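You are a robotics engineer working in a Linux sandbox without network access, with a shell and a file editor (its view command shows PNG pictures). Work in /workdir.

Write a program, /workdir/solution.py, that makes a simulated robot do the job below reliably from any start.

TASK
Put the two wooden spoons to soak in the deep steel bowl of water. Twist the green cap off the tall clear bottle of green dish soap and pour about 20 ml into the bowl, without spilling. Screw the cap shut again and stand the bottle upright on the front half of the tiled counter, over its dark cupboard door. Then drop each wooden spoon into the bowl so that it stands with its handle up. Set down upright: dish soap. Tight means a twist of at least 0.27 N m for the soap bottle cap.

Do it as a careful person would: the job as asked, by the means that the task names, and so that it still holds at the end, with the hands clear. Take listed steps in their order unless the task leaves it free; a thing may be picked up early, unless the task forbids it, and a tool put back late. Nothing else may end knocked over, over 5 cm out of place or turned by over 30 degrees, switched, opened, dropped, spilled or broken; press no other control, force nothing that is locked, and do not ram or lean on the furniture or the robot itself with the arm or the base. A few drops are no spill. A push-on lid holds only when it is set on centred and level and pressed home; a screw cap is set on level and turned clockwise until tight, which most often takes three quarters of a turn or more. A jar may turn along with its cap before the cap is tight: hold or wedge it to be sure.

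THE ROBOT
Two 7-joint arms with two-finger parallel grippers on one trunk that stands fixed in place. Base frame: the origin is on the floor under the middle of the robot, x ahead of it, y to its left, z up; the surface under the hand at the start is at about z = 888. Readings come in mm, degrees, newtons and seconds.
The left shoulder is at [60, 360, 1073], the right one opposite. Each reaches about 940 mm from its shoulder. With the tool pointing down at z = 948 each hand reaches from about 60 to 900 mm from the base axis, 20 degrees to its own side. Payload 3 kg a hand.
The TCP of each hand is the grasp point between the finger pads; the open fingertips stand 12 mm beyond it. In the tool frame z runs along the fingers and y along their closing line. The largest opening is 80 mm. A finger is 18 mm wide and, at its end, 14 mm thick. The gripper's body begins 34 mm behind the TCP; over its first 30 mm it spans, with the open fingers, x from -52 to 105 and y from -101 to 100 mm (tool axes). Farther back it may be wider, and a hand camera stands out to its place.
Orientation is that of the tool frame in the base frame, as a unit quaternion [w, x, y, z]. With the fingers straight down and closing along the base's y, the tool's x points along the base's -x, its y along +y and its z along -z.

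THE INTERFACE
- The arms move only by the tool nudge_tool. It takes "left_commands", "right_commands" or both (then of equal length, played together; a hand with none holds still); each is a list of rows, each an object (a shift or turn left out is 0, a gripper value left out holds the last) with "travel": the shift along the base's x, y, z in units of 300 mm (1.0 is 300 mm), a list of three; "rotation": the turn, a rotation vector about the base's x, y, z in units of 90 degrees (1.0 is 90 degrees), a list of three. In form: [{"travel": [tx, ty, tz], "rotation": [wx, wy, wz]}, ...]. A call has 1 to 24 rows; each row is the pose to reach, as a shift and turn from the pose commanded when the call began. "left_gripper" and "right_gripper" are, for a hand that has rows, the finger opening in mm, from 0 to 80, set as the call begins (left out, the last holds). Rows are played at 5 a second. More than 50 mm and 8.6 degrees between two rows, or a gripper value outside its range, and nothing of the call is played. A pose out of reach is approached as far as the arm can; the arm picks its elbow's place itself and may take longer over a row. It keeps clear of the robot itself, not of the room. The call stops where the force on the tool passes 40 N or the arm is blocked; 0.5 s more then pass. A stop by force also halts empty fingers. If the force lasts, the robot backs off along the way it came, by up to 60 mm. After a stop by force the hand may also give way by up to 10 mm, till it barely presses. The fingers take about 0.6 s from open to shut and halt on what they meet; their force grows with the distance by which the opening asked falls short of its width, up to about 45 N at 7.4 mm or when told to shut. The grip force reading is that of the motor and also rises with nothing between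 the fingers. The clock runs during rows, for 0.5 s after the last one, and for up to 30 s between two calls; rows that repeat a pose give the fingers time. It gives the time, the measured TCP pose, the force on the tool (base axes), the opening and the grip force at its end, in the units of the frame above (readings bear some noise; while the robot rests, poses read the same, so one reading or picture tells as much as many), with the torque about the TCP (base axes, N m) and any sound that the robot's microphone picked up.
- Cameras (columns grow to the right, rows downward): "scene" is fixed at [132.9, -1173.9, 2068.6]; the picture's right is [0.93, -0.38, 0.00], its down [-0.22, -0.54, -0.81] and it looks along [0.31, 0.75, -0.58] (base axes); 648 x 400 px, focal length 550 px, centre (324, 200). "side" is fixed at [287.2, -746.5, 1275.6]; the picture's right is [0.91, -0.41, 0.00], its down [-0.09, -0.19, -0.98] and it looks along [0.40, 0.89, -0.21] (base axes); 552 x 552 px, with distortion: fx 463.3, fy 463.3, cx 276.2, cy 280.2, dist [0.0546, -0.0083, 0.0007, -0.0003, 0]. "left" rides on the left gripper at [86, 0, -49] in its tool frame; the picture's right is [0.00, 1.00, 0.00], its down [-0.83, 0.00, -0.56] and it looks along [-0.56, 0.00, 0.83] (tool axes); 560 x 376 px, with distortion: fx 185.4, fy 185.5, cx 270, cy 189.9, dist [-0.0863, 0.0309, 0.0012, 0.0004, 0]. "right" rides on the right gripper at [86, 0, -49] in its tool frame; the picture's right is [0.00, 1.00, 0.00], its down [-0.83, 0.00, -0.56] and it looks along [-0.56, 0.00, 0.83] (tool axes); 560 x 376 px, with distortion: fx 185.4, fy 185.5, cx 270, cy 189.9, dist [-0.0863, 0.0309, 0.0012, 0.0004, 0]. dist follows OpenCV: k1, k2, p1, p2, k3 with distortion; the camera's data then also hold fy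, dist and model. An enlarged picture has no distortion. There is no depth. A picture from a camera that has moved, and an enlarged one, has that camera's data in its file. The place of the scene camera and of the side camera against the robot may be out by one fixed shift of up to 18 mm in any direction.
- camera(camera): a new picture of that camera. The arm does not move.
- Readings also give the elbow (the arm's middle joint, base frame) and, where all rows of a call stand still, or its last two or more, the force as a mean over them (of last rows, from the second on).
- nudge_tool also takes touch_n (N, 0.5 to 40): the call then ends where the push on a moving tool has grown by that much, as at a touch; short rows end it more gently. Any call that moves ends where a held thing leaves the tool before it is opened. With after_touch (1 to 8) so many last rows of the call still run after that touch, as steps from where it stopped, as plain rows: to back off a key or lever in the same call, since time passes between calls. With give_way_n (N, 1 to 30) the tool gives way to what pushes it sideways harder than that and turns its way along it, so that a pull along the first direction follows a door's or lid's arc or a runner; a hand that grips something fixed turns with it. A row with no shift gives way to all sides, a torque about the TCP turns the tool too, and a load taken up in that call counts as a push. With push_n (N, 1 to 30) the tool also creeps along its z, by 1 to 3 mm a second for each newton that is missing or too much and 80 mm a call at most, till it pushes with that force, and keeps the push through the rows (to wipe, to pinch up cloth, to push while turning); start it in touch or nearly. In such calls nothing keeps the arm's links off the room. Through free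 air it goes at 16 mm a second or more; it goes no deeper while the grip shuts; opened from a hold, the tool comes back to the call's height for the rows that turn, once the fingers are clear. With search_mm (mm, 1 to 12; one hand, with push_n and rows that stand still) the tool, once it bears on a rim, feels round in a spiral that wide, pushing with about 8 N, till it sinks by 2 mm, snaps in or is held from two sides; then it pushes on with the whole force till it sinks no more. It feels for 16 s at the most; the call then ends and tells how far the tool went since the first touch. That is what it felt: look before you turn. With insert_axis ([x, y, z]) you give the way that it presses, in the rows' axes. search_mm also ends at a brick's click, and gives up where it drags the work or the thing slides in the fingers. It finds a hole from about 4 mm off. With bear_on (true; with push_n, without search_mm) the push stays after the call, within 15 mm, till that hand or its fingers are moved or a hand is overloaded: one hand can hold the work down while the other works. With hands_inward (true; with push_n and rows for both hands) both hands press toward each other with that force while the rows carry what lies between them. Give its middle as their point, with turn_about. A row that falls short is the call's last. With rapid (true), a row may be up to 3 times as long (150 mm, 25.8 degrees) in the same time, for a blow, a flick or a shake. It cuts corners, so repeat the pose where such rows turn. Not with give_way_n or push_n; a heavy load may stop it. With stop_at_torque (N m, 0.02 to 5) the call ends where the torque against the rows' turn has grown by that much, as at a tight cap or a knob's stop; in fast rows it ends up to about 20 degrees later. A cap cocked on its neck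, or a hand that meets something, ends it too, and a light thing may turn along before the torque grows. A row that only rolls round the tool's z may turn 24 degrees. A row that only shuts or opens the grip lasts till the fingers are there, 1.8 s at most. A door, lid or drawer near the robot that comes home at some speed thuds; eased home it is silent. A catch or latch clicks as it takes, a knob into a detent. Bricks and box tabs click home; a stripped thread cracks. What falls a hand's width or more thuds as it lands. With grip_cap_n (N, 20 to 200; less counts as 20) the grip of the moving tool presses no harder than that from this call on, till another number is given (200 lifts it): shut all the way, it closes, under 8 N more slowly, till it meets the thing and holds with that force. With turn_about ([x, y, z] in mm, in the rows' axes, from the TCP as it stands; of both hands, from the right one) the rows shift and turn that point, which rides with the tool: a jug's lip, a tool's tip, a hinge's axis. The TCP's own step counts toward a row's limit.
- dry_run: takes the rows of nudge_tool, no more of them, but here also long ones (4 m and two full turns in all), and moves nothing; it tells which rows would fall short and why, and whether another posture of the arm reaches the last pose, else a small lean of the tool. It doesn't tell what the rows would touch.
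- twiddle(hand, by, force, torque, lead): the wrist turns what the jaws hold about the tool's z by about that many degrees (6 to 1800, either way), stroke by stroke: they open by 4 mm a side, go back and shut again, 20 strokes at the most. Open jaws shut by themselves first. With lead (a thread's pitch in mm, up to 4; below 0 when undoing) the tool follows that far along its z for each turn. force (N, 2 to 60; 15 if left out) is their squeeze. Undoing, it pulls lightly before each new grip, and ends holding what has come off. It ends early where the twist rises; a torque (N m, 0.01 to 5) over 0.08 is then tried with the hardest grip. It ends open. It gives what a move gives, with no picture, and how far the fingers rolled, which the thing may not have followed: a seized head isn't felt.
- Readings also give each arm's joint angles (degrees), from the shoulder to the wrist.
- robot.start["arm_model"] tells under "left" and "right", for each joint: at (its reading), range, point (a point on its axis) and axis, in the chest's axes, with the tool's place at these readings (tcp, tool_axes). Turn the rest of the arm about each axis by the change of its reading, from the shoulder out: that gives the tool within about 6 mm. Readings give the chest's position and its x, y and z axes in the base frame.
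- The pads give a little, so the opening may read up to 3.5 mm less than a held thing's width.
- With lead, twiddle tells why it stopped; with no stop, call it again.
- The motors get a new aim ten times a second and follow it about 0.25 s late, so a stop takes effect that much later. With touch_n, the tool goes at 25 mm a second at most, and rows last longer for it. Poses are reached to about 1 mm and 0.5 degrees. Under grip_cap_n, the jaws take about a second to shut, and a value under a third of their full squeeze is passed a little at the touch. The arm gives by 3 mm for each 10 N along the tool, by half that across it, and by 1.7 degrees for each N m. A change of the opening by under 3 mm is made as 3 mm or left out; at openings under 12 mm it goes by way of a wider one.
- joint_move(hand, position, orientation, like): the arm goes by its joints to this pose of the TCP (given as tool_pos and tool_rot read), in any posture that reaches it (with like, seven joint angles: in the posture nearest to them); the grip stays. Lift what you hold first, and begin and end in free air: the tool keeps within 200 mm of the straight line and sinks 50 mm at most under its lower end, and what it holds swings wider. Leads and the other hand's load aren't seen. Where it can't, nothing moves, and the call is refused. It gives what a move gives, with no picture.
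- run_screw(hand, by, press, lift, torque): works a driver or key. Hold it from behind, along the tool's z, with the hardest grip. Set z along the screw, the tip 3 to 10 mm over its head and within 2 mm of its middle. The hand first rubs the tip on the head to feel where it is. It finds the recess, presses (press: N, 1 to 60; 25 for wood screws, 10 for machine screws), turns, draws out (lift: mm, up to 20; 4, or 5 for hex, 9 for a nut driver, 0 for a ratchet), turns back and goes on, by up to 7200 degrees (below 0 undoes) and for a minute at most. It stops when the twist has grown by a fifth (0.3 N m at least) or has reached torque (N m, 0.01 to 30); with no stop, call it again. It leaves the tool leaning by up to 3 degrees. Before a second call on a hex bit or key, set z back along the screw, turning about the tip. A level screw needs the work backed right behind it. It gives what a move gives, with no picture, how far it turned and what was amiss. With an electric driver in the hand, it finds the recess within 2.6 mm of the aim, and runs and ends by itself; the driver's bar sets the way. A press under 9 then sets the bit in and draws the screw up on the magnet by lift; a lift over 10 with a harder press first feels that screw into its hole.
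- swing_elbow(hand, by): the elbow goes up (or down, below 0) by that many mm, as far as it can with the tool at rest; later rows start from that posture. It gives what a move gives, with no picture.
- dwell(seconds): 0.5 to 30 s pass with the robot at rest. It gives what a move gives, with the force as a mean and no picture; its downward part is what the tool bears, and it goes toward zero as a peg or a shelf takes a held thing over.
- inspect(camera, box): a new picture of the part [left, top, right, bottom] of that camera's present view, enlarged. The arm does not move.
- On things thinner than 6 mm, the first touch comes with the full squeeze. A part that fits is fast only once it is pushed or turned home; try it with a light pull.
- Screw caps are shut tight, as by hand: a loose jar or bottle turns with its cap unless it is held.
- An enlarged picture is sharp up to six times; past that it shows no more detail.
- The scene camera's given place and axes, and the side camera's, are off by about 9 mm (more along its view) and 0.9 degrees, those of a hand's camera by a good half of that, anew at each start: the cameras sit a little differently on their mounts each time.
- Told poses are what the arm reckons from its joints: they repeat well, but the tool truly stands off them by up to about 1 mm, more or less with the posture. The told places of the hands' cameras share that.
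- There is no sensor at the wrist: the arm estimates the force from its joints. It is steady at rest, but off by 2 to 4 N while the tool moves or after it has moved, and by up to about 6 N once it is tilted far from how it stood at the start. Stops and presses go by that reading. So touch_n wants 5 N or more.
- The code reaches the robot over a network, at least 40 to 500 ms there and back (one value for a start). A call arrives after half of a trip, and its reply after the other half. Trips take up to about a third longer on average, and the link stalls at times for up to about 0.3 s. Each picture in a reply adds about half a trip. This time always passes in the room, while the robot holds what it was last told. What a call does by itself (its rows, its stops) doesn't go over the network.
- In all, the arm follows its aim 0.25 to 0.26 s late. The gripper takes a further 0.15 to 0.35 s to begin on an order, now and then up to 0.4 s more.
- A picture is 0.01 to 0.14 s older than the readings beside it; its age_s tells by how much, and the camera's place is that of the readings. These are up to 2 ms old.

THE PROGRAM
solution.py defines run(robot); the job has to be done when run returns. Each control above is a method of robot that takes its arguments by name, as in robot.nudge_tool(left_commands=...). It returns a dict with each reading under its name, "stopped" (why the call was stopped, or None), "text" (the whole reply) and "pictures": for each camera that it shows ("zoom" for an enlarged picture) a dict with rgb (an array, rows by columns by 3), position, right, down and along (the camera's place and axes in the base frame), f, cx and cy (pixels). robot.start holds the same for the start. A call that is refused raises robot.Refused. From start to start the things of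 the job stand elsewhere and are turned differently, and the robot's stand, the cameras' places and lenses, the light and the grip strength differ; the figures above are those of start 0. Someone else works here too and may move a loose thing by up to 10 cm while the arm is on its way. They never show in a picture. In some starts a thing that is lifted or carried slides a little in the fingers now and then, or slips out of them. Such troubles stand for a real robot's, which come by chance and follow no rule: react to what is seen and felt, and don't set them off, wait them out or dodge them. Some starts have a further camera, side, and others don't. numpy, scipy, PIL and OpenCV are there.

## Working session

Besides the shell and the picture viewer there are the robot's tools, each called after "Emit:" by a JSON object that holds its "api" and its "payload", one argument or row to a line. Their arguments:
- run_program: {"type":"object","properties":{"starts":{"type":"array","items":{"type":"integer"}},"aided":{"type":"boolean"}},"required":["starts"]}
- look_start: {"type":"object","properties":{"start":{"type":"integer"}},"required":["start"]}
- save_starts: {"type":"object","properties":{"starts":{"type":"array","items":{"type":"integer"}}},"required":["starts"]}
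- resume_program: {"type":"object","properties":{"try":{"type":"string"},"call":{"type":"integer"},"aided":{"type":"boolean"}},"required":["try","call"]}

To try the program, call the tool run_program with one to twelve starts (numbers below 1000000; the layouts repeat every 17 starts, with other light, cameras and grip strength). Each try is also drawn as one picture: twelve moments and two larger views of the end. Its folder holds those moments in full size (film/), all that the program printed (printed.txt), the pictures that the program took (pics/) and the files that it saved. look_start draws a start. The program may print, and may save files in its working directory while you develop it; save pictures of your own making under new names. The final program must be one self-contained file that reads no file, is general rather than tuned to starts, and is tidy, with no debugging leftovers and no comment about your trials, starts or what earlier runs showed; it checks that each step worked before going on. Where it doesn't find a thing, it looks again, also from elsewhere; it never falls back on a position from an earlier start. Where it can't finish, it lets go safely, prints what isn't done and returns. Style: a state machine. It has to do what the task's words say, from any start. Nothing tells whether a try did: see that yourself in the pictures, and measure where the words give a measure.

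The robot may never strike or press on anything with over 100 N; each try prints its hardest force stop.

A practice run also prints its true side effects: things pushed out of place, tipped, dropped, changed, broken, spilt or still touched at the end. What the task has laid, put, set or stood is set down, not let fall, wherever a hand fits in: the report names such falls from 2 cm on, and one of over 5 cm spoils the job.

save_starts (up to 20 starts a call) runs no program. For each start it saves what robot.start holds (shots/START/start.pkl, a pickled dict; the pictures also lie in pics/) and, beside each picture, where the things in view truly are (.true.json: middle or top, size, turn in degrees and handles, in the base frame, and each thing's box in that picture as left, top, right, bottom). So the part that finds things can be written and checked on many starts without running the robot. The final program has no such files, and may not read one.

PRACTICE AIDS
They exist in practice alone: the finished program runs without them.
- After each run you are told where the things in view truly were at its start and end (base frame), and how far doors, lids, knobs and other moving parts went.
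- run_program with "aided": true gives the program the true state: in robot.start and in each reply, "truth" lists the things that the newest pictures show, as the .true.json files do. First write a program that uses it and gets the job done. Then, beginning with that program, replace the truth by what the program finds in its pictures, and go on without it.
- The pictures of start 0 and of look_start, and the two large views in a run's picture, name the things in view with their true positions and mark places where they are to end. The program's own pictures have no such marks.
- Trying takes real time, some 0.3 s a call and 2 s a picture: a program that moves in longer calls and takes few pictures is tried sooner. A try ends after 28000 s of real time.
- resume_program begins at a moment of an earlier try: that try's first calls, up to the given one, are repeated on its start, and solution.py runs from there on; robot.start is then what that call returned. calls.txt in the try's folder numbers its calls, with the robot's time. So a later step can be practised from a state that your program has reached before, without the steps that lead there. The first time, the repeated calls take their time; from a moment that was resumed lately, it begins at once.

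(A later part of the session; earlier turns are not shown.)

```bash
cd /workdir && cat dev/i_ways.py dev/b_rig.py dev/d_room.py; cat build.sh resume.sh lg.sh; cat dev/dbg.py
```

```text
# ---------------------------------------------------------------- the ways with a spoon

HOVER = 110.0                        # a spoon is looked at from this far over its grip
DROPS = (16.0, 58.0)                 # it is let go this high over the bowl's bottom, or over one with a spoon on it
BALANCE = 135.0                      # its middle of mass lies this far behind its tip
HANDY = np.array([450.0, -250.0])    # where the right hand has the most ways of taking it
OPEN_COUNTER = (-40.0, -120.0)       # in the counter's frame


def skimming(rake):
    """The TCP's height with the fingertips just clear of the counter."""
    return 1.5 + 12 * np.cos(np.radians(rake)) + 9 * abs(np.sin(np.radians(rake)))


def spoon_balls(tip, way):
    """Balls that lie within a spoon, from its tip and direction."""
    distances, radii = np.array([22.0, 55, 100, 140, 180, 220, 260, 292]), [8, 8, 0, 0, 0, 0, 0, 0]
    centres = tip[..., None, :] - distances[:, None] * way[..., None, :]
    return vector(*np.moveaxis(centres, -1, 0), radii)


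def spoon_pose(ways, tip, way):
    """The poses in which the spoon, held as noted in the ways, has this tip and direction."""
    yaw = azimuth_of(way) + 90 * (1 - ways["flip"])
    pitch = np.degrees(np.arcsin(way[..., 2] / norm(way)))
    return carrying(ways["tip"], tip, yaw, ways["flip"] * (ways["rake"] + pitch))


def aim_at(ways, name, poses):
    """Note the poses under name, once for each way round to their yaw."""
    ways.note(**{name: poses})
    ways.turn_to(ways[name][:, 3])
    ways.note(**{name: pose_at(ways[name][:, :3], ways["yaw"], ways[name][:, 4])})


def grip_ways(planner, hand, spoon, backs, rakes):
    """A hand takes a spoon by the handle: back from the tip, raked toward the head, its camera to either end."""
    ways = planner.ways(hand)
    ways.branch(back=backs, flip=(1, -1), rake=rakes)
    ways.keep(ways["flip"] * ways["rake"] < 16)
    cos, sin, flip = np.cos(np.radians(ways["rake"])), np.sin(np.radians(ways["rake"])), ways["flip"]
    way = vector(-flip * cos, 0, sin)
    over = skimming(ways["rake"]) - HANDLE / 2
    tip = over[:, None] * vector(flip * sin, 0, cos) + ways["back"][:, None] * way
    ways.note(tip=tip, load=spoon_balls(tip, way), kind=np.arange(len(ways)))
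    route(ways, moved(spoon_pose(ways, spoon.tip, spoon.way), HOVER * UP))
    ways.best_of_each("kind")
    ways.go("grip", moved(ways["pose"], -HOVER * UP))
    return ways


def soak_ways(planner, hand, spoon, bowl, choosy):
    """A spoon is taken near the end of its handle and goes head first into the bowl, to lean on the rim.

    It stands steeper, and stays so, on the high side of a tilted bowl, and should not lean toward the taps:
    choosy allows no other side. It touches nothing while it is held, as a light push rocks the bowl.
    """
    ways = grip_ways(planner, hand, spoon, (205, 230, 250, 270), (-15, 0, 12, 22))
    ways.go("lifted", moved(ways["pose"], 60 * UP))
    ways.go("raised", moved(ways["pose"], 130 * UP))
    ways.branch(side=np.arange(0, 360, 15), gap=(20, 50))
    if choosy:
        rise, leaning = heading(ways["side"]) @ bowl.axes[2], leaning_spoon(bowl, ways["side"], -45)
        room = prism_distance(planner.counter.local(spoon_balls(leaning.tip, leaning.way)[..., :3]), FURNITURE)
        ways.keep((rise >= 0.4 * rise.max(initial=0) - 0.02) & (room.min(1) > 18))
    out = heading(ways["side"]) @ bowl.axes.T
    tip, rim = bowl.bottom - 12 * out + DROPS[0] * UP, bowl.centre + (RIM_RADIUS - ways["gap"][:, None]) * out
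    crowding = 0.0
    for name, radius, wanted in (("standing spoons", 90, 50), ("flat spoons", 150, 170)):
        room = prism_distance(planner.counter.local(bowl.centre + radius * out), planner.things[name])
        crowding += np.clip(1 - room / wanted, 0, 1)
    ways.note(flaw=crowding / 2 + 2 * (0.15 - out[:, 2]) + ways["gap"] / 120)
    aim_at(ways, "soak", spoon_pose(ways, tip, tip - rim))
    ways.go("above", moved(ways["soak"], (BOWL_DEPTH + 50) * UP), load="load")
    higher = DROPS[len(planner.things["standing spoons"]) > 0] - DROPS[0]
    ways.go("soak", moved(ways["soak"], higher * UP), load="load", spare=("basin", "bowl", "standing spoons"))
    ways.go("clear", moved(ways["soak"], -70 * axes_of(ways["soak"])[..., 2]))
    ways.note(worth=-ways["flaw"] - abs(ways["rake"]) / 100 - ways["back"] / 250)
    ways.rank(ways["worth"], 1)
    return ways


def lying_places(planner, tried):
    """Tips and directions with which a spoon would lie flat on free counter, unlike those tried."""
    counter = planner.counter
    x, y, yaw = choices((-95, -40, 20, 80), (-70, -115, -160, -240, -330), np.arange(0, 360, 30))
    ways = heading(yaw + counter.yaw)
    tips = counter.place(x, y, HANDLE / 2) + ways * SPOON / 2
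    local = counter.local(spoon_balls(tips, ways)[..., :3])
    free = (inside(local[..., 0], local[..., 1], TILES, 8) & ~inside(local[..., 0], local[..., 1], SINK, -15)).all(1)
    free &= prism_distance(local, np.concatenate(list(planner.things.values()))).min(1) > 45
    for spoon in tried:
        free &= norm(tips - spoon.tip) + norm(tips - SPOON * ways - spoon.at(SPOON)) > 110
    return tips[free], ways[free]


def shift_ways(planner, hand, spoon, bowl, tried):
    """A spoon is taken anywhere along its handle and laid nearer: carried if the grip is firm, else drawn along."""
    ways = grip_ways(planner, hand, spoon, (100, 135, 180, 230, 270), (-45, -30, -15, 0, 15, 30, 45))
    ways.note(lift=np.where(abs(ways["back"] - BALANCE) * (abs(ways["rake"]) - 15) < 1100, 55, 8))
    ways.note(ease=ways["lift"] / 200 - abs(ways["rake"]) / 150 - abs(ways["back"] - BALANCE) / 700)
    ways.rank(ways["ease"], 14)
    ways.go("lifted", moved(ways["pose"], ways["lift"][:, None] * UP))
    ways.branch(draw=(0, 120, 240))
    inward = spoon.way * np.sign(spoon.way @ (planner.counter.place(*OPEN_COUNTER) - spoon.at(SPOON / 2)))
    ways.go("drawn", moved(ways["pose"], np.outer(ways["draw"], inward)), load="load")
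    tips, directions = lying_places(planner, tried)
    ways.branch(index=np.arange(len(tips)))
    aim_at(ways, "put", spoon_pose(ways, tips[ways["index"]], directions[ways["index"]]))
    ways.go("brought", moved(ways["put"], ways["lift"][:, None] * UP), load="load")
    ways.go("put", ways["put"])
    ways.go("clear", moved(ways["put"], 90 * UP))
    handles = (tips - 230 * directions)[ways["index"], :2]
    ways.note(worth=ways["ease"] + 2 * np.minimum(ways["merit"], 0.5) - norm(handles - HANDY) / 300
              - abs(ways["put"][:, 3] - ways["grip"][:, 3]) / 600)
    ways.rank(ways["worth"], len(ways))
    ways.best_of_each("index")
    for i, index in enumerate(ways["index"][:8]):    # the best place from which it goes into the bowl with ease
        then = soak_ways(planner, "right", Spoon(tips[index], directions[index]), bowl, True)
        if len(then) and then["merit"][0] > 0.5:
            ways["worth"][i] += 1
            break
    ways.rank(ways["worth"], 1)
    return ways


def nudge_ways(planner, hand, spoon):
    """The shut fingers go behind a spoon's handle and draw it sideways, toward open counter."""
    ways, push = planner.ways(hand), np.cross(UP, spoon.way)
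    push *= np.sign(push @ (planner.counter.place(*OPEN_COUNTER) - spoon.at(SPOON / 2)))
    ways.branch(back=(110, 150, 180, 205, 230, 280), flip=(1, -1), rake=(0, 12, 22, 40), twist=(-25, 0, 25))
    ways.note(kind=np.arange(len(ways)))
    point = at_height(spoon.at(ways["back"]) - 24 * push, TOP + 1 + skimming(ways["rake"]))
    yaw = azimuth_of(push) + 90 * (1 + ways["flip"]) + ways["twist"]
    route(ways, pose_at(point + HOVER * UP, yaw, ways["flip"] * ways["rake"]))
    ways.best_of_each("kind")
    ways.go("grip", moved(ways["pose"], -HOVER * UP))
    ways.go("drawn", moved(ways["pose"], 100 * push))
    ways.go("clear", moved(ways["pose"], 90 * UP))
    ways.note(worth=ways["back"] / 400 - abs(ways["twist"]) / 200)
    ways.rank(ways["worth"], 1)
    return ways


def plan_step(planner, bowl, spoon, others, standing, tried):
    """The best way to get on with a spoon, with the state that takes it, the hand and the spoon; or None."""
    planner.put_spoons("flat spoons", others)
    planner.put_spoons("standing spoons", standing)
    for state, least, find in (
            ("soak_spoon", 0.25, lambda hand: soak_ways(planner, hand, spoon, bowl, len(tried) < 3)),
            ("shift_spoon", 0.0, lambda hand: shift_ways(planner, hand, spoon, bowl, [spoon, *tried])),
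            ("soak_spoon", 0.0, lambda hand: soak_ways(planner, hand, spoon, bowl, False)),
            ("nudge_spoon", 0.0, lambda hand: nudge_ways(planner, hand, spoon))):
        steps = [dict(ways.first(), state=state, hand=ways.hand, spoon=spoon) for ways in map(find, HANDS)
                 if len(ways) and ways["merit"][0] > least]
        if steps:
            return max(steps, key=lambda step: step["merit"] + step["worth"])
    return None


def plan_spoons(planner, bowl, spoons, standing, tried):
    """The next step: with the nearer spoon, unless its handle, standing in the bowl, would bar the way to the other."""
    near, *others = sorted(spoons, key=lambda spoon: spoon.at(SPOON / 2)[0])
    step = plan_step(planner, bowl, near, others, standing, tried)
    if others and (step is None or step["state"] == "soak_spoon"):
        later = step and plan_step(planner, bowl, others[0], [], [leaning_spoon(bowl, step["side"], -30)], tried)
        if not later or later["merit"] < 0.2:
            first = plan_step(planner, bowl, others[0], [near], standing, tried)
            if first and (not later or first["merit"] > later["merit"] + 0.1):
                step = first
    if step is None:
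        raise Trouble("no hand can get at a spoon")
    return step


# ---------------------------------------------------------------- the robot

class Rig:
    """The robot's controls in terms of poses."""

    def __init__(self, robot):
        self.robot, self.now = robot, robot.start
        self.yaw = dict.fromkeys(HANDS, 0.0)
        self.home = {hand: self.joints(hand).tolist() for hand in HANDS}

    def call(self, name, **args):
        reply = getattr(self.robot, name)(**args)
        if "left_tool_pos" in reply:
            self.now = reply
        return reply

    def tool(self, hand):
        w, x, y, z = self.now[hand + "_tool_rot"]
        return np.array(self.now[hand + "_tool_pos"], float), Rotation.from_quat([x, y, z, w]).as_matrix()

    def pose(self, hand):
        point, axes = self.tool(hand)
        yaw = self.yaw[hand] + wrap(azimuth_of(axes[:, 1]) - 90 - self.yaw[hand])
        return pose_at(point, yaw, np.degrees(np.arctan2(axes[:, 2] @ heading(yaw), -axes[2, 2])))

    def joints(self, hand):
        return np.array(self.now[hand + "_joint angles"], float)

    def width(self, hand):
        return self.now[hand + "_grip_width"]

    def move(self, hand, *poses, step=40.0, swing=8.0, **options):
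        """Go through the poses in straight lines. Returns why the hand stopped early, or None."""
        poses = [self.pose(hand), *poses]
        way = [pose for a, b in zip(poses, poses[1:]) for pose in between(a, b, step, swing)] + poses[-1:]
        while way:
            point, axes = self.tool(hand)
            part, way = way[:20], way[20:]
            rows = [{"travel": ((pose[:3] - point) / 300).tolist(),
                     "rotation": (turn_of(axes_of(pose) @ axes.T) / 90).tolist()} for pose in part]
            stopped = self.call("nudge_tool", **{hand + "_commands": rows}, **options)["stopped"]
            self.yaw[hand] = part[-1][3]
            if stopped:
                return stopped
        return None

    def reach(self, hand, *poses, **options):
        """A move that has to arrive."""
        stopped = self.move(hand, *poses, **options)
        if stopped or norm(self.pose(hand)[:3] - poses[-1][:3]) > 8:
            raise Trouble(f"the {hand} hand did not arrive ({stopped or 'out of reach'})")

    def shift(self, hand, by, **options):
        return self.move(hand, moved(self.pose(hand), by), **options)

    def grip(self, hand, width):
        """Set the opening; fingers that catch on what is under them are raised a little. Returns the opening."""
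        for _ in range(4):
            rows = [{"travel": [0, 0, 0]}] * 3
            if not self.call("nudge_tool", **{hand + "_commands": rows, hand + "_gripper": float(width)})["stopped"]:
                break
            self.shift(hand, 1.2 * UP)
        return self.width(hand)

    def unwind(self, hand):
        """Over many moves the upper arm rolls: with the hand in free air, bring it back to its first posture."""
        if abs(self.joints(hand)[2]) > 15:
            with contextlib.suppress(self.robot.Refused):
                self.call("joint_move", hand=hand, position=self.now[hand + "_tool_pos"],
                          orientation=self.now[hand + "_tool_rot"], like=self.home[hand])

    def wait(self, seconds):
        self.call("dwell", seconds=float(seconds))


# ---------------------------------------------------------------- the counter

# The counter's frame has its origin on the tiles, mid-way over the cupboard door, x toward the wall.
TOP = 888.0
TILES = ((-148.0, 415.0), (-645.0, 180.0))
SINK = ((-43.0, 301.0), (-553.0, -172.0))


def inside(x, y, rectangle, margin=0.0):
    (x0, x1), (y0, y1) = rectangle
    return (x > x0 + margin) & (x < x1 - margin) & (y > y0 + margin) & (y < y1 - margin)


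class Counter:
    def __init__(self, x, y, yaw):
        self.origin, self.yaw, self.axes = np.array([x, y, TOP]), float(yaw), turn([0, 0, yaw])

    def place(self, x, y, height=0.0):
        return self.origin + vector(x, y, height) @ self.axes.T

    def local(self, points):
        return (np.asarray(points, float) - self.origin) @ self.axes


def warmth(view):
    """High on the beige tiles, low on steel, wall and floor."""
    rgb = cv2.GaussianBlur(view.rgb.astype(np.float32), (0, 0), 1.0)
    return rgb[..., 0] - rgb[..., 2]


def find_counter(view):
    """Match the pattern of tiles round the sink. Returns the counter and the match, 0 to 1."""
    cell, window, field = 4.0, ((-136.0, 400.0), (-700.0, -60.0)), ((0.0, 1400.0), (-900.0, 600.0))
    wx, wy = grid(window, cell)
    pattern = (inside(wx, wy, TILES) & ~inside(wx, wy, SINK)).astype(np.float32)
    warm, (x, y), best = warmth(view), grid(field, cell), (-1.0,)
    for yaw in range(-24, 25, 3):
        frame = Counter(0, 0, yaw)
        flat, seen = view.sample(frame.place(x, y), warm)
        match = cv2.matchTemplate(np.where(seen, flat, np.float32(10)), pattern, cv2.TM_CCOEFF_NORMED)
        i, j = np.unravel_index(np.argmax(match), match.shape)
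        best = max(best, (match[i, j], *frame.place(x[i, j] - window[0][0], y[i, j] - window[1][0])[:2], yaw))

    def mismatch(pose):
        flat, seen = view.sample(Counter(*pose).place(wx, wy), warm)
        return -np.corrcoef(np.where(seen, flat, 10).ravel(), pattern.ravel())[0, 1]

    fit = polish(mismatch, best[1:], [4, 4, 1])
    return Counter(*fit.x), -fit.fun


def tile_colour(view, counter):
    x, y = grid(TILES, 8.0)
    colour, seen = view.sample(counter.place(x, y), view.colours() + view.tiles)
    return np.median(colour[seen & ~inside(x, y, SINK, -10) & (y < 60) & (x < 300)], 0)
cd /workdir; if [ "$1" = final ]; then cat dev/[a-z]_*.py > solution.py; else cat dev/[a-z]_*.py dev/dbg.py $1 > solution.py; fi; python3 -c "import ast;ast.parse(open('solution.py').read())"; wc -l solution.py
# sh resume.sh runs/DIR/state_NNN.pkl [extra.py]: builds a solution that goes on from a saved job state
cd /workdir; python3 - $1 $2 <<'P'
import sys,base64,zlib
d=base64.b64encode(zlib.compress(open(sys.argv[1],'rb').read())).decode()
open('/tmp/res.py','w').write(f'''
import base64,zlib
_D=zlib.decompress(base64.b64decode("{d}"))
def run(robot):
    state,job=_load(_D,robot); job.work_through(state)
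'''+(open(sys.argv[2]).read() if len(sys.argv)>2 else ''))
P
sh build.sh /tmp/res.py
# compact log: sh lg.sh RUN [from-pattern]
cd /workdir; sed -e 's/ q \[[^]]*\]//' -e 's/[a-z]* joints allow[^|]*|//' -e 's/the force on the tool changed by as much.*/TOUCH/' -e 's/  */ /g' runs/$1*/log.txt | grep -v '^[0-9]* v[0-9]' | sed -n "/${2:-.}/,\$p" | cut -c1-${3:-200}


import pickle,time,sys,json,types
np.set_printoptions(precision=1,suppress=True,linewidth=200)
def _log(*a):
    with open('log.txt','a') as f: print(*a,file=f)
_print=print
def print(*a,**k):
    _print(*a,**k)
    if 'file' not in k: _log('PRINT',*map(_fmt,a))
def _fmt(x):
    if isinstance(x,(tuple,list)): return '('+', '.join(_fmt(y) for y in x)+')'
    if isinstance(x,(float,np.floating)): return '%.2f'%x
    if isinstance(x,Spoon): return 'Spoon%s az %.0f p %.0f m %.2f'%(x.at(149.5),azimuth_of(x.way),np.degrees(np.arcsin(-x.way[2])),x.match)
    if isinstance(x,Bowl): return 'Bowl%s%s'%(x.centre,turn_of(x.axes)[:2])
    if isinstance(x,Counter): return 'Counter%s %.1f'%(x.origin,x.yaw)
    if isinstance(x,dict): return ' '.join(f'{k}={_fmt(x[k])}' for k in ('state','hand','spoon','merit','back','flip','rake','side','gap','lift','draw','put') if k in x)
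    return str(x)
class _P(pickle.Pickler):
    def reducer_override(s,o):
        if type(o).__name__ in ('Job','Rig','Eyes','View','Planner','Arm','Counter','Bowl','Spoon','Label'):
            d=dict(o.__dict__); d.pop('robot',None)
            if 'rgb' in d: d['rgb']=None
            for k in ('now','start'):
                if k in d: d[k]={a:b for a,b in d[k].items() if a!='pictures'}
            return (types.SimpleNamespace,(),dict(d,_cls=type(o).__name__))
        return NotImplemented
def _save(job,name,f):
    with open(f,'wb') as h: _P(h).dump((name,job))
def _revive(o,seen):
    if id(o) in seen: return seen[id(o)]
    if isinstance(o,types.SimpleNamespace):
        c=globals()[o._cls]; r=seen[id(o)]=c.__new__(c); r.__dict__={k:_revive(v,seen) for k,v in o.__dict__.items()}; return r
    if isinstance(o,dict): return {k:_revive(v,seen) for k,v in o.items()}
    if isinstance(o,(list,tuple)): return type(o)(_revive(v,seen) for v in o)
    return o
def _load(data,robot=None):
    name,job=_revive(pickle.loads(data),{})
    if robot: job.rig.robot,job.rig.now=robot,robot.start
    return name,job
def _hook():
    n=[0,0]; last={}; call=Rig.call; view=Eyes.view
    def call2(self,name,**a):
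        n[0]+=1; r=call(self,name,**a)
        if name not in ('camera','inspect'):
            h=a.get('hand') or ('left' if 'left_commands' in a else 'right')
            txt=' | '.join(l for l in r['text'].split('\n') if not l.startswith(('left_','right_','chest','clock')))
            _log(n[0],'t%.0f'%r['clock'],name[:5],h[0],{k:v for k,v in a.items() if 'commands' not in k and k!='hand'} or '',self.pose(h),'F',np.array(r[h+'_ft_force']),'w',r[h+'_grip_width'],'q',np.round(r[h+'_joint angles']).astype(int).tolist(),txt if r['stopped'] or name=='twiddle' or len(txt)>75 else '')
        if 'truth' in r:
            cur={}
            for t in r['truth']:
                if 'centre' in t and any(w in t['name'] for w in ('soap bottle','spoon','bowl')):
                    key=t['name'][-6:].strip(); v=([int(c) for c in t['centre']],int(t.get('yaw') or 0),int(t.get('tilt') or 0))
                    cur.setdefault(key,[]).append(v)
            ch=[(k,v) for k,vs in cur.items() for v in vs if v not in last.get(k,[])]
            last.update(cur)
            if ch: _log('   truth',*ch)
        return r
    def view2(self,hand,pic):
        v=view(self,hand,pic); f=sys._getframe(2)
        while f.f_code.co_name.startswith('<'): f=f.f_back
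        name='v%03d_%s_%s'%(n[0],hand[0],f.f_code.co_name); pickle.dump((v.__dict__,self.rig.pose(hand),{k:x for k,x in self.rig.now.items() if k not in('pictures','arm_model')}),open(name+'.pkl','wb')); _log(n[0],name)
        return v
    Rig.call=call2; Eyes.view=view2
    def wrapf(name):
        f=globals()[name]
        def g(*a,**k):
            t=time.time(); r=f(*a,**k); _log('   ',name,_fmt(r),'%.1fs'%(time.time()-t)); return r
        globals()[name]=g
    for name in list(globals()):
        if name.startswith(('find_','plan_')) and name!='plan_step': wrapf(name)
    fo=Label.follow
    def follow(self,*a):
        t=time.time(); r=fo(self,*a); _log('    label',_fmt((self.slide,self.pivot,r)),'%.1fs'%(time.time()-t)); return r
    Label.follow=follow
    def wraps(name):
        f=getattr(Job,name)
        def g(self,*a,**k):
            _log('=====',name,n[0])
            _save(self,name,'state_%03d.pkl'%n[0])
            return f(self,*a,**k)
        setattr(Job,name,g)
    for name in list(REMEDIES)[1:]:
        if hasattr(Job,name): wraps(name)
if 'NOHOOK' not in globals(): _hook()
```

```bash
cd /workdir && wc -l solution.py && tail -30 solution.py && diff <(cat dev/[a-z]_*.py) /tmp/final_v1.py | head; sed -n '180,205p' runs/037_start52005/calls.txt | cut -c1-220; ls runs/037_start52005 runs/037_start52005/film
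```

```text
186 solution.py
    def shift(self, hand, by, **options):
        return self.move(hand, moved(self.pose(hand), by), **options)

    def grip(self, hand, width):
        """Set the opening; fingers that catch on what is under them are raised a little. Returns the opening."""
        for _ in range(4):
            rows = [{"travel": [0, 0, 0]}] * 3
            if not self.call("nudge_tool", **{hand + "_commands": rows, hand + "_gripper": float(width)})["stopped"]:
                break
            self.shift(hand, 1.2 * UP)
        return self.width(hand)

    def unwind(self, hand):
        """Over many moves the upper arm rolls: with the hand in free air, bring it back to its first posture."""
        if abs(self.joints(hand)[2]) > 15:
            with contextlib.suppress(self.robot.Refused):
                self.call("joint_move", hand=hand, position=self.now[hand + "_tool_pos"],
                          orientation=self.now[hand + "_tool_rot"], like=self.home[hand])

    def wait(self, seconds):
        self.call("dwell", seconds=float(seconds))


def run(robot):
    rig = Rig(robot)
    np.set_printoptions(precision=1, suppress=True)
    for h in HANDS:
        print(h, rig.pose(h), rig.width(h), rig.now[h + "_ft_force"])
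    r = robot.camera(camera="scene")
    print([(t["name"][-6:], t.get("centre"), t.get("yaw"), t.get("tilt")) for t in r.get("truth", []) if "spoon" in t["name"] or "bowl" in t["name"]])
180 347.8 s inspect
181 347.9 s inspect
182 348.0 s inspect
183 348.2 s inspect
184 354.5 s nudge_tool
185 358.4 s nudge_tool
186 364.3 s nudge_tool
187 364.4 s inspect
188 366.3 s nudge_tool
189 366.4 s inspect
190 368.8 s nudge_tool
191 370.6 s nudge_tool
192 372.6 s nudge_tool
193 376.9 s nudge_tool
194 382.7 s nudge_tool
195 385.1 s nudge_tool
196 386.5 s nudge_tool
197 388.1 s nudge_tool
198 389.9 s nudge_tool
199 394.3 s nudge_tool
200 398.2 s nudge_tool
201 398.3 s camera
202 398.4 s camera
203 398.6 s inspect
204 399.1 s inspect
205 399.2 s inspect
runs/037_start52005:
calls.txt
film
film.png
pics
printed.txt
solution.py

runs/037_start52005/film:
00_0s.png
01_20s.png
02_47s.png
03_64s.png
04_98s.png
05_120s.png
06_153s.png
07_194s.png
08_231s.png
09_276s.png
10_354s.png
11_409s.png
```

View /workdir/v/ends.png

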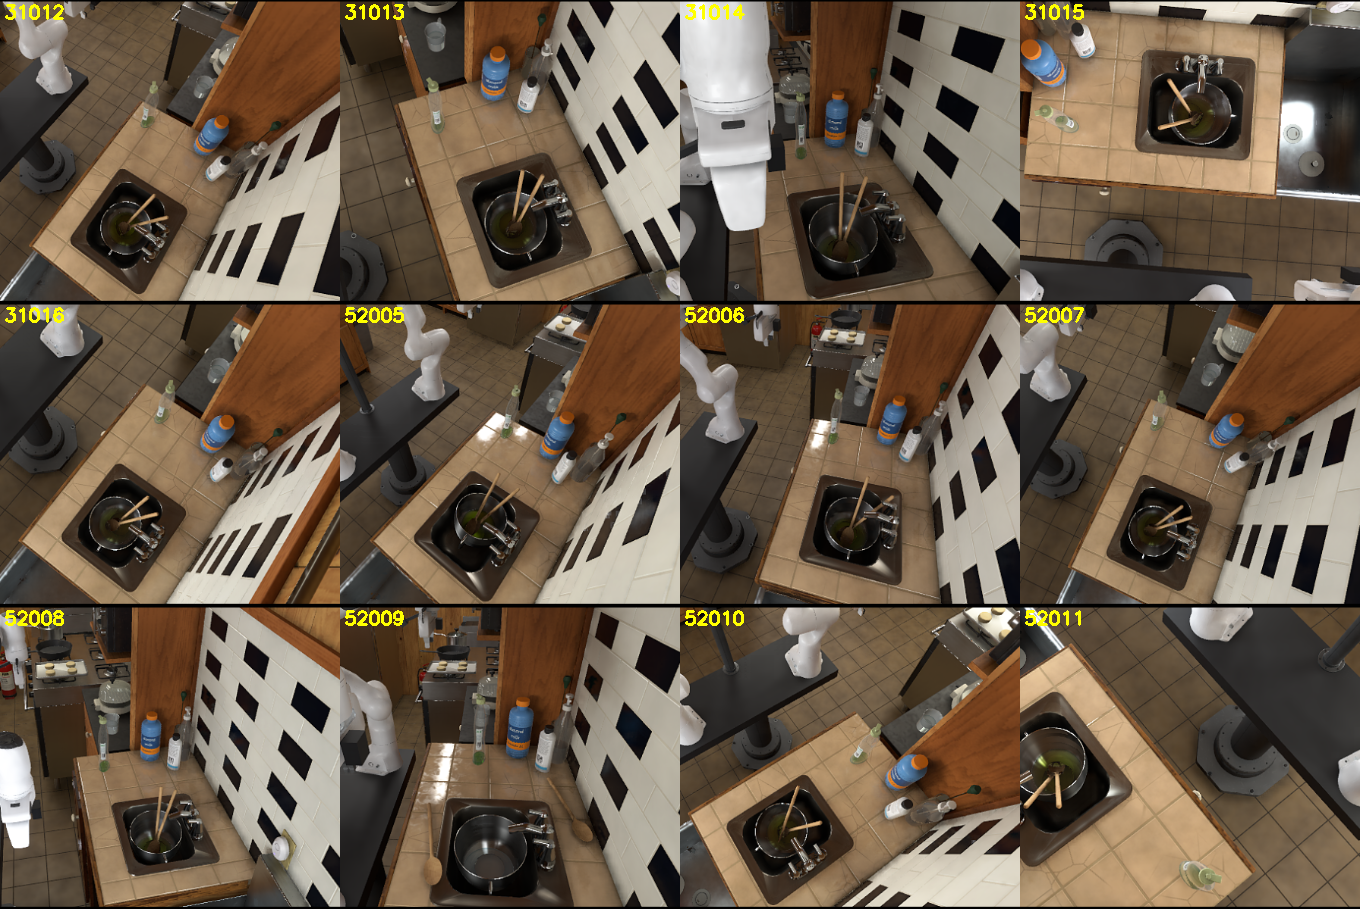

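Emit:
{"api": "resume_program", "payload": {
  "try": "037_start52005",
  "call": 195,
  "aided": true
}}

```text
start 52005: the program ran to its end; ended at 385 s after 1 calls; force stops 0; side effects: wooden spoon is still touched; picture: runs/038_start52005/film.png
truly, at the start (base frame, mm): dish soap bottle middle [662.0, 156.0, 1019.0], turned -174.0 degrees; mixer bowl middle [788.0, -238.0, 835.0], turned -90.0 degrees; tiled counter top [680.0, 150.0, 888.0], turned -90.0 degrees; wooden spoon middle [564.0, -214.0, 896.0], turned -90.0 degrees; wooden spoon middle [907.0, 56.0, 896.0], turned 175.0 degrees; soap bottle cap middle [662.0, 156.0, 1148.0], turned -174.0 degrees
truly, at the end (base frame, mm): dish soap bottle middle [654.0, 241.0, 1019.0], turned 90.0 degrees; mixer bowl middle [794.0, -208.0, 840.0], turned -88.0 degrees; tiled counter top [680.0, 150.0, 888.0], turned -90.0 degrees; wooden spoon middle [814.0, -125.0, 862.0], turned -111.0 degrees; wooden spoon middle [776.0, -147.0, 953.0], turned -80.0 degrees; hand sink hot tap middle [929.0, -160.0, 947.0], turned to 0.0 degrees (shut 0.0, open 90.0); hand sink cold tap middle [929.0, -264.0, 947.0], turned to 0.0 degrees (shut 0.0, open 90.0); hand gel bottle middle [954.0, 164.0, 980.0], turned -50.0 degrees; soap bottle cap middle [654.0, 241.0, 1148.0], turned 126.0 degrees; almond milk bottle middle [867.0, 268.0, 1000.0], turned -90.0 degrees; bottle cap middle [867.0, 268.0, 1118.0], turned -90.0 degrees; hand soap bottle middle [1020.0, 228.0, 1008.0], turned 170.0 degrees; hand soap pump middle [1019.0, 223.0, 1157.0], slid to -0.0 (shut 0.0, open 13.0)
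truly, parts that move: hand sink cold tap turns from 0 (shut) to 90 (open) degrees: 0 at the start, 0 to 0 on the way, 0 at the end; hand sink hot tap turns from 0 (shut) to 90 (open) degrees: 0 at the start, 0 to 0 on the way, 0 at the end; hand soap pump slides from 0 (shut) to 13 (open) mm: -0 at the start, -0 to -0 on the way, -0 at the end; microwave timer dial turns from 0 (shut) to 300 (open) degrees: 0 at the start, 0 to 0 on the way, 0 at the end
left [ 329.9  399.8 1300.     0.2    0.1] 39.4 [-0.2, -0.4, -1.6]
right [ 772.4 -125.5 1033.3  100.3   63.2] 11.2 [-2.1, 1.4, -0.7]
[('r bowl', [794.0, -208.0, 840.0], -88.0, 15), (' spoon', [814.0, -125.0, 862.0], -111.0, 34), (' spoon', [776.0, -147.0, 953.0], -80.0, 71)]
```

Emit:
{"api": "resume_program", "payload": {
  "try": "037_start52005",
  "call": 193,
  "aided": true
}}

```text
start 52005: the program ran to its end; ended at 377 s after 1 calls; force stops 0; side effects: wooden spoon is still touched; picture: runs/039_start52005/film.png
truly, at the start (base frame, mm): dish soap bottle middle [662.0, 156.0, 1019.0], turned -174.0 degrees; mixer bowl middle [788.0, -238.0, 835.0], turned -90.0 degrees; tiled counter top [680.0, 150.0, 888.0], turned -90.0 degrees; wooden spoon middle [564.0, -214.0, 896.0], turned -90.0 degrees; wooden spoon middle [907.0, 56.0, 896.0], turned 175.0 degrees; soap bottle cap middle [662.0, 156.0, 1148.0], turned -174.0 degrees
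truly, at the end (base frame, mm): dish soap bottle middle [654.0, 241.0, 1019.0], turned 90.0 degrees; mixer bowl middle [785.0, -238.0, 835.0], turned -88.0 degrees; tiled counter top [680.0, 150.0, 888.0], turned -90.0 degrees; wooden spoon middle [806.0, -174.0, 889.0], turned -118.0 degrees; wooden spoon middle [778.0, -153.0, 1111.0], turned -80.0 degrees; hand sink hot tap middle [929.0, -160.0, 947.0], turned to 0.0 degrees (shut 0.0, open 90.0); hand sink cold tap middle [929.0, -264.0, 947.0], turned to 0.0 degrees (shut 0.0, open 90.0); soap bottle cap middle [654.0, 241.0, 1148.0], turned 126.0 degrees; hand gel bottle middle [954.0, 164.0, 980.0], turned -50.0 degrees; bottle cap middle [867.0, 268.0, 1118.0], turned -90.0 degrees; hand soap pump middle [1019.0, 223.0, 1157.0], slid to -0.0 (shut 0.0, open 13.0)
truly, parts that move: hand sink cold tap turns from 0 (shut) to 90 (open) degrees: 0 at the start, 0 to 0 on the way, 0 at the end; hand sink hot tap turns from 0 (shut) to 90 (open) degrees: 0 at the start, 0 to 0 on the way, 0 at the end; hand soap pump slides from 0 (shut) to 13 (open) mm: -0 at the start, -0 to -0 on the way, -0 at the end; microwave timer dial turns from 0 (shut) to 300 (open) degrees: 0 at the start, 0 to 0 on the way, 0 at the end
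left [ 330.2  399.5 1300.1    0.2    0.1] 39.4 [0.6, -0.5, -1.8]
right [ 773.2 -125.1 1188.1  100.3   63.6] 11.2 [-1.7, 3.0, -2.0]
[('r bowl', [785.0, -238.0, 835.0], -88.0, 9), (' spoon', [806.0, -174.0, 889.0], -118.0, 58), (' spoon', [778.0, -152.0, 1111.0], -80.0, 67)]
```

Emit:
{"api": "resume_program", "payload": {
  "try": "037_start52005",
  "call": 194,
  "aided": true
}}

```text
start 52005: the program ran to its end; ended at 383 s after 1 calls; force stops 0; side effects: wooden spoon is still touched; picture: runs/040_start52005/film.png
truly, at the start (base frame, mm): dish soap bottle middle [662.0, 156.0, 1019.0], turned -174.0 degrees; mixer bowl middle [788.0, -238.0, 835.0], turned -90.0 degrees; tiled counter top [680.0, 150.0, 888.0], turned -90.0 degrees; wooden spoon middle [564.0, -214.0, 896.0], turned -90.0 degrees; wooden spoon middle [907.0, 56.0, 896.0], turned 175.0 degrees; soap bottle cap middle [662.0, 156.0, 1148.0], turned -174.0 degrees
truly, at the end (base frame, mm): dish soap bottle middle [654.0, 241.0, 1019.0], turned 90.0 degrees; mixer bowl middle [785.0, -238.0, 835.0], turned -88.0 degrees; tiled counter top [680.0, 150.0, 888.0], turned -90.0 degrees; wooden spoon middle [806.0, -174.0, 889.0], turned -118.0 degrees; wooden spoon middle [778.0, -157.0, 988.0], turned -80.0 degrees; hand sink hot tap middle [929.0, -160.0, 947.0], turned to 0.0 degrees (shut 0.0, open 90.0); hand sink cold tap middle [929.0, -264.0, 947.0], turned to 0.0 degrees (shut 0.0, open 90.0); hand gel bottle middle [954.0, 164.0, 980.0], turned -50.0 degrees; soap bottle cap middle [654.0, 241.0, 1148.0], turned 126.0 degrees; bottle cap middle [867.0, 268.0, 1118.0], turned -90.0 degrees; almond milk bottle middle [867.0, 268.0, 1000.0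], turned -90.0 degrees; hand soap pump middle [1019.0, 223.0, 1157.0], slid to -0.0 (shut 0.0, open 13.0); hand soap bottle middle [1020.0, 228.0, 1008.0], turned 170.0 degrees
truly, parts that move: hand sink hot tap turns from 0 (shut) to 90 (open) degrees: 0 at the start, 0 to 0 on the way, 0 at the end; hand sink cold tap turns from 0 (shut) to 90 (open) degrees: 0 at the start, 0 to 0 on the way, 0 at the end; hand soap pump slides from 0 (shut) to 13 (open) mm: -0 at the start, -0 to -0 on the way, -0 at the end
left [ 330.   399.7 1300.1    0.2    0.1] 39.4 [0.2, -0.3, -1.8]
right [ 772.6 -125.6 1063.9  100.2   63.3] 10.8 [0.8, 1.8, 0.5]
[('r bowl', [785.0, -238.0, 835.0], -88.0, 9), (' spoon', [806.0, -174.0, 889.0], -118.0, 58), (' spoon', [778.0, -157.0, 988.0], -80.0, 63)]
```

```bash
cd /workdir && cat dev/e_spoons.py && sed -n '1,110p' dev/f_things.py
```

```text
# ---------------------------------------------------------------- finding the spoons

SPOON, HEAD, HEAD_WIDTH, HANDLE = 299.0, 78.0, 48.0, 12.0    # length, head's length, widths
AREA = ((-200.0, 440.0), (-680.0, 215.0))


class Spoon:
    """A spoon by the tip of its head and the direction from its handle to that tip."""

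    def __init__(self, tip, way, match=1.0):
        self.tip, self.way, self.match = tip, way, match

    def at(self, distance):
        return self.tip - np.multiply.outer(distance, self.way)


def wood_map(views, counter, cell):
    """How much deeper in colour than the tiles round it each place is, 0 to 1, and where that is known."""
    def blur(image, width):
        small = cv2.resize(image.astype(np.float32), None, fx=0.25, fy=0.25, interpolation=cv2.INTER_AREA)
        return cv2.resize(cv2.GaussianBlur(small, (0, 0), width / cell / 4), image.shape[::-1])

    x, y = grid(AREA, cell)
    points, total, weights = counter.place(x, y, 7.0), 0.0, 1e-6
    for view in views:
        colour, seen = view.sample(points, view.colours())
        red, green, blue = np.moveaxis(colour, -1, 0)
        depth = red - blue
        plain = seen & (depth > -0.13) & (depth < 0.4) & (red > -0.8) & (abs(red - green - 0.4 * depth) < 0.07)
        plain &= ~ndimage.binary_dilation((depth > 0.4) & ~inside(x, y, SINK), iterations=int(5 / cell))
        ground = 0.0
        for _ in range(4):
            ground = blur(plain * np.clip(depth, ground - 0.05, ground + 0.04), 25) / (blur(plain, 25) + 0.02)
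        reach = np.linalg.norm(points - view.eye, axis=-1)
        weight = plain * (view.lens[0, 0] * (view.eye[2] - TOP) / reach ** 2) ** 2
        total, weights = total + weight * np.clip((depth - ground) / 0.12, 0, 1), weights + weight
    known = (weights > 1e-3) & inside(x, y, TILES, -15)
    return (total / weights * known).astype(np.float32), known.astype(np.float32)


def spoon_parts(back, across):
    """Which places behind and beside a spoon's tip lie on it, and which lie round it."""
    def body(margin):
        head = np.hypot((back - HEAD / 2) / (HEAD / 2 + margin), across / (HEAD_WIDTH / 2 + margin)) < 1
        return head | ((back > HEAD / 2) & (back < SPOON + margin) & (abs(across) < HANDLE / 2 + margin))

    return body(0), body(13) & ~body(2)


def spoon_patterns(back, across):
    """Weights for head and handle: positive on them, negative round them."""
    on, beside = spoon_parts(back, across)
    return np.array([(on & part) / (on & part).sum() - (beside & part) / (beside & part).sum()
                     for part in (back < HEAD, back >= HEAD)], np.float32)


def find_spoons(views, counter, count):
    """Up to count spoons that lie on the counter, the clearest first."""
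    fine, coarse, pad = 1.25, 2.5, 68
    wood, corner = wood_map(views, counter, fine)[0], np.array(AREA)[:, 0]
    wood *= ~inside(*grid(AREA, fine), SINK, 35)
    back, across = grid(((-15, SPOON + 15), (-40, 40.1)), fine)
    patterns = spoon_patterns(back, across)
    used = patterns.any(0)
    back, across, patterns = back[used], across[used], patterns[:, used]
    dx, dy = grid([(-pad * coarse, pad * coarse + 1)] * 2, coarse)

    def cells(x, y, yaw):
        offsets = np.outer(SPOON / 2 - back, heading(yaw)) + np.outer(across, heading(yaw + 90))
        return ((offsets[:, :2] + [x, y] - corner) / fine).T

    def matches(pose):
        return patterns @ ndimage.map_coordinates(wood, cells(*pose), order=1)

    spoons = []
    for _ in range(count):
        small, best = np.pad(cv2.GaussianBlur(wood, (0, 0), 1.0)[::2, ::2], pad), (-1.0,)
        for yaw in range(0, 360, 3):
            c, s, _ = heading(yaw)
            head, handle = (cv2.matchTemplate(small, pattern, cv2.TM_CCORR)
                            for pattern in spoon_patterns(SPOON / 2 - dx * c - dy * s, dy * c - dx * s))
            match = np.maximum(head, 0) * np.maximum(handle, 0)
            index = np.unravel_index(np.argmax(match), match.shape)
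            best = max(best, (match[index], *(corner + np.array(index) * coarse), yaw))
        pose = polish(lambda pose: -matches(pose).sum(), best[1:], [3, 3, 1.5]).x
        if matches(pose).min() < 0.33:
            break
        way = heading(pose[2] + counter.yaw)
        spoons.append(Spoon(counter.place(*pose[:2], HANDLE / 2) + way * SPOON / 2, way, matches(pose).min()))
        taken = np.zeros(wood.shape, np.uint8)
        covered = np.clip(cells(*pose).T[patterns.max(0) > 0].round(), 0, np.array(wood.shape) - 1)
        taken[tuple(covered.astype(int).T)] = 1
        wood = wood * (cv2.dilate(taken, np.ones((9, 9))) == 0)
    return spoons


def find_again(view, counter, spoon, back):
    """Fit a spoon near its place to what a close picture shows round a point this far back from its tip.

    It slides along its length only if that point is near the handle's end.
    """
    cell, frame = 1.25, turn([0, 0, azimuth_of(spoon.way)])
    near = norm(counter.place(*grid(AREA, cell)) - spoon.at(back)) < 115
    maps = [image * near for image in wood_map([view], counter, cell)]
    along, across = np.meshgrid(np.arange(-15, SPOON + 15, 3.0), np.arange(-38, 38.1, 2.0))
    on, beside = spoon_parts(along, across)
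    offsets, on = vector(back - along, across, 0)[on | beside], on[on | beside]

    def read(values):
        points = spoon.at(back) + (offsets @ turn([0, 0, values[2]]).T + [*values[:2], 0]) @ frame.T
        cells = (counter.local(points)[:, :2] - np.array(AREA)[:, 0]) / cell
        return (ndimage.map_coordinates(image, cells.T, order=1) for image in maps)

    def mismatch(values):
        wood, known = read(values)
        slide = abs(values[0]) / (2500 if back > 200 else 100)
        return (0.5 * wood[~on].sum() - (wood - 0.4 * known)[on].sum()) / on.sum() + slide

    guesses = zip(*choices(np.arange(-48, 49, 8), np.arange(-16, 17, 4), (-5, 0, 5)))
    fit = polish(mismatch, min(guesses, key=mismatch), 2).x
    (wood, known), way = read(fit), heading(azimuth_of(spoon.way) + fit[2])
    match = wood[on].sum() / (known[on].sum() + 10) - wood[~on].sum() / (known[~on].sum() + 10)
    return Spoon(spoon.at(back) + frame @ [*fit[:2], 0] + back * way, way, match)


# ---------------------------------------------------------------- finding the bottle and the bowl

CAP_RADIUS, CAP_LOW, CAP_HIGH = 15.2, 252.5, 267.5    # heights are over the bottle's foot
OVAL = 0.61                                           # the bottle's depth to its width
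POOL = np.array([(1.2, 31, 20.8), (8.4, 38.4, 25.4),  # the soap's outline: height, half width, half depth
                 (25, 37.3, 22.8), (100, 31, 19)])
SOAP_PER_ML = 930.0                                   # cubic mm within that outline for each ml
LABEL = ([-25, -12, 0, 20, 40, 60], [-23.2, -20.2, -19.0, -20.6, -22.8, -24.5])    # its x and z in the tool frame
RIM_RADIUS, BOWL_DEPTH = 97.7, 146.0
RING = heading(np.arange(0, 360, 5))


def greenness(view):
    """Above 0 where a picture is greener than the tiles and not blue, grey or white."""
    red, green, blue = np.moveaxis(view.colours(), -1, 0)
    return green - red - 0.43 * np.maximum(blue - red, -0.1) - np.maximum(blue - red - 0.45, 0)


def best_place(centre, reach, cell, score):
    """The place in a level square round centre that scores highest, and its score."""
    x, y = grid([(-reach, reach + cell / 2)] * 2, cell)
    places = centre + vector(x, y, 0).reshape(-1, 1, 3)
    scores = score(places)
    return places[np.argmax(scores), 0], float(scores.max())


def find_foot(views, centre, reach):
    """Where all the views see green soap just over the counter."""
    images = [np.clip(greenness(view) / 0.1, -1, 1.5) for view in views]
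    disc = np.concatenate([RING[::9] * 7, RING[::6] * 17]) + 8 * UP

    def score(places):
        samples = [view.sample(places + disc, image) for view, image in zip(views, images)]
        return np.prod([np.maximum((green * seen).mean(1), 0) for green, seen in samples], 0) ** (1 / len(views))

    foot, match = best_place(at_height(centre, TOP), reach, 4.0, score)
    return foot if match > 0.4 else None


def find_cap(view, foot, reach):
    """Fit the cap's outline. Returns the point under it at the height of foot, and the match."""
    image = np.clip(greenness(view) / 0.12, 0, 1)
    away = (RING @ (foot - view.eye) > 0)[:, None]
    edge = RING * CAP_RADIUS + UP * np.where(away, CAP_HIGH, CAP_LOW)
    match = 0.0
    for reach, cell, gap in ((reach, 2.0, 3.0), (4.0, 0.25, 0.8)):
        def score(places):
            (inner, seen), (outer, _) = (view.sample(places + edge + RING * side, image) for side in (-gap, gap))
            return ((inner - outer) * seen).mean(1)

        foot, match = best_place(foot, reach, cell, score)
    return foot, match


def find_front(view, foot, yaw):
    """Which end of the bottle's width the cap's flap points to: yaw or its opposite. The label is on the other."""
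    far = yaw if heading(yaw) @ (foot - view.eye) > 0 else yaw + 180
    x, y = grid(((21, 26), (-3, 3.1)), 1.0)
    green = view.sample(foot + vector(x, y, CAP_HIGH + 5) @ turn([0, 0, far]).T, greenness(view))[0]
    return far if (green > 0.06).mean() > 0.4 else far + 180


def oval(yaw):
    return (RING * [1, OVAL, 1]) @ turn([0, 0, yaw]).T


def find_yaw(view, foot):
    """The direction of the bottle's width, by the outline of its soap seen from above."""
    image = np.clip(greenness(view) / 0.07, 0, 1)
    matches = []
    for yaw in range(0, 180, 2):
        ring = oval(yaw)
        heights = np.where(ring @ (foot - view.eye) > 0, 16, 4)[:, None] * UP

        def score(places):
            inner, outer = (view.sample(places + ring * size + heights, image)[0] for size in (35, 43))
            return (inner - outer).mean(1)

        matches.append(best_place(foot, 9.0, 1.5, score)[1])
    weights = np.maximum(matches - 0.9 * np.max(matches), 0) + 1e-9
    return azimuth_of(weights @ heading(np.arange(0, 360, 4))) / 2, max(matches)


class Bowl:
    def __init__(self, centre, tilt):
        self.centre, self.axes = centre, turn([*tilt, 0])
        self.bottom = centre - BOWL_DEPTH * self.axes[:, 2]

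    def rim(self, radius=RIM_RADIUS):
        return self.centre + radius * RING @ self.axes.T


def find_bowl(view, counter):
    """Fit a circle to the bowl's rim, a thin bright line in the sink."""
    middle = counter.place(*np.mean(SINK, 1), 22)
    pixel = norm(view.eye - middle) / view.lens[0, 0]
    size = int(9 / pixel) | 1
    ridge = cv2.morphologyEx(view.colours()[..., 1], cv2.MORPH_TOPHAT, np.ones((size, size)))
    ridge = cv2.GaussianBlur(np.minimum(ridge / 0.4, 1), (0, 0), 1.5 / pixel)

    def score(rims):
        return view.sample(rims, ridge)[0].mean(1)

    best = (0.0,)
    for height in (-10, 0, 10):
        for tilt in ((0, 0), (8, 0), (-8, 0), (0, 8), (0, -8)):
            ring = Bowl(np.zeros(3), tilt).rim()
            centre, match = best_place(middle + height * UP, 70, 3.0, lambda places: score(places + ring))
```

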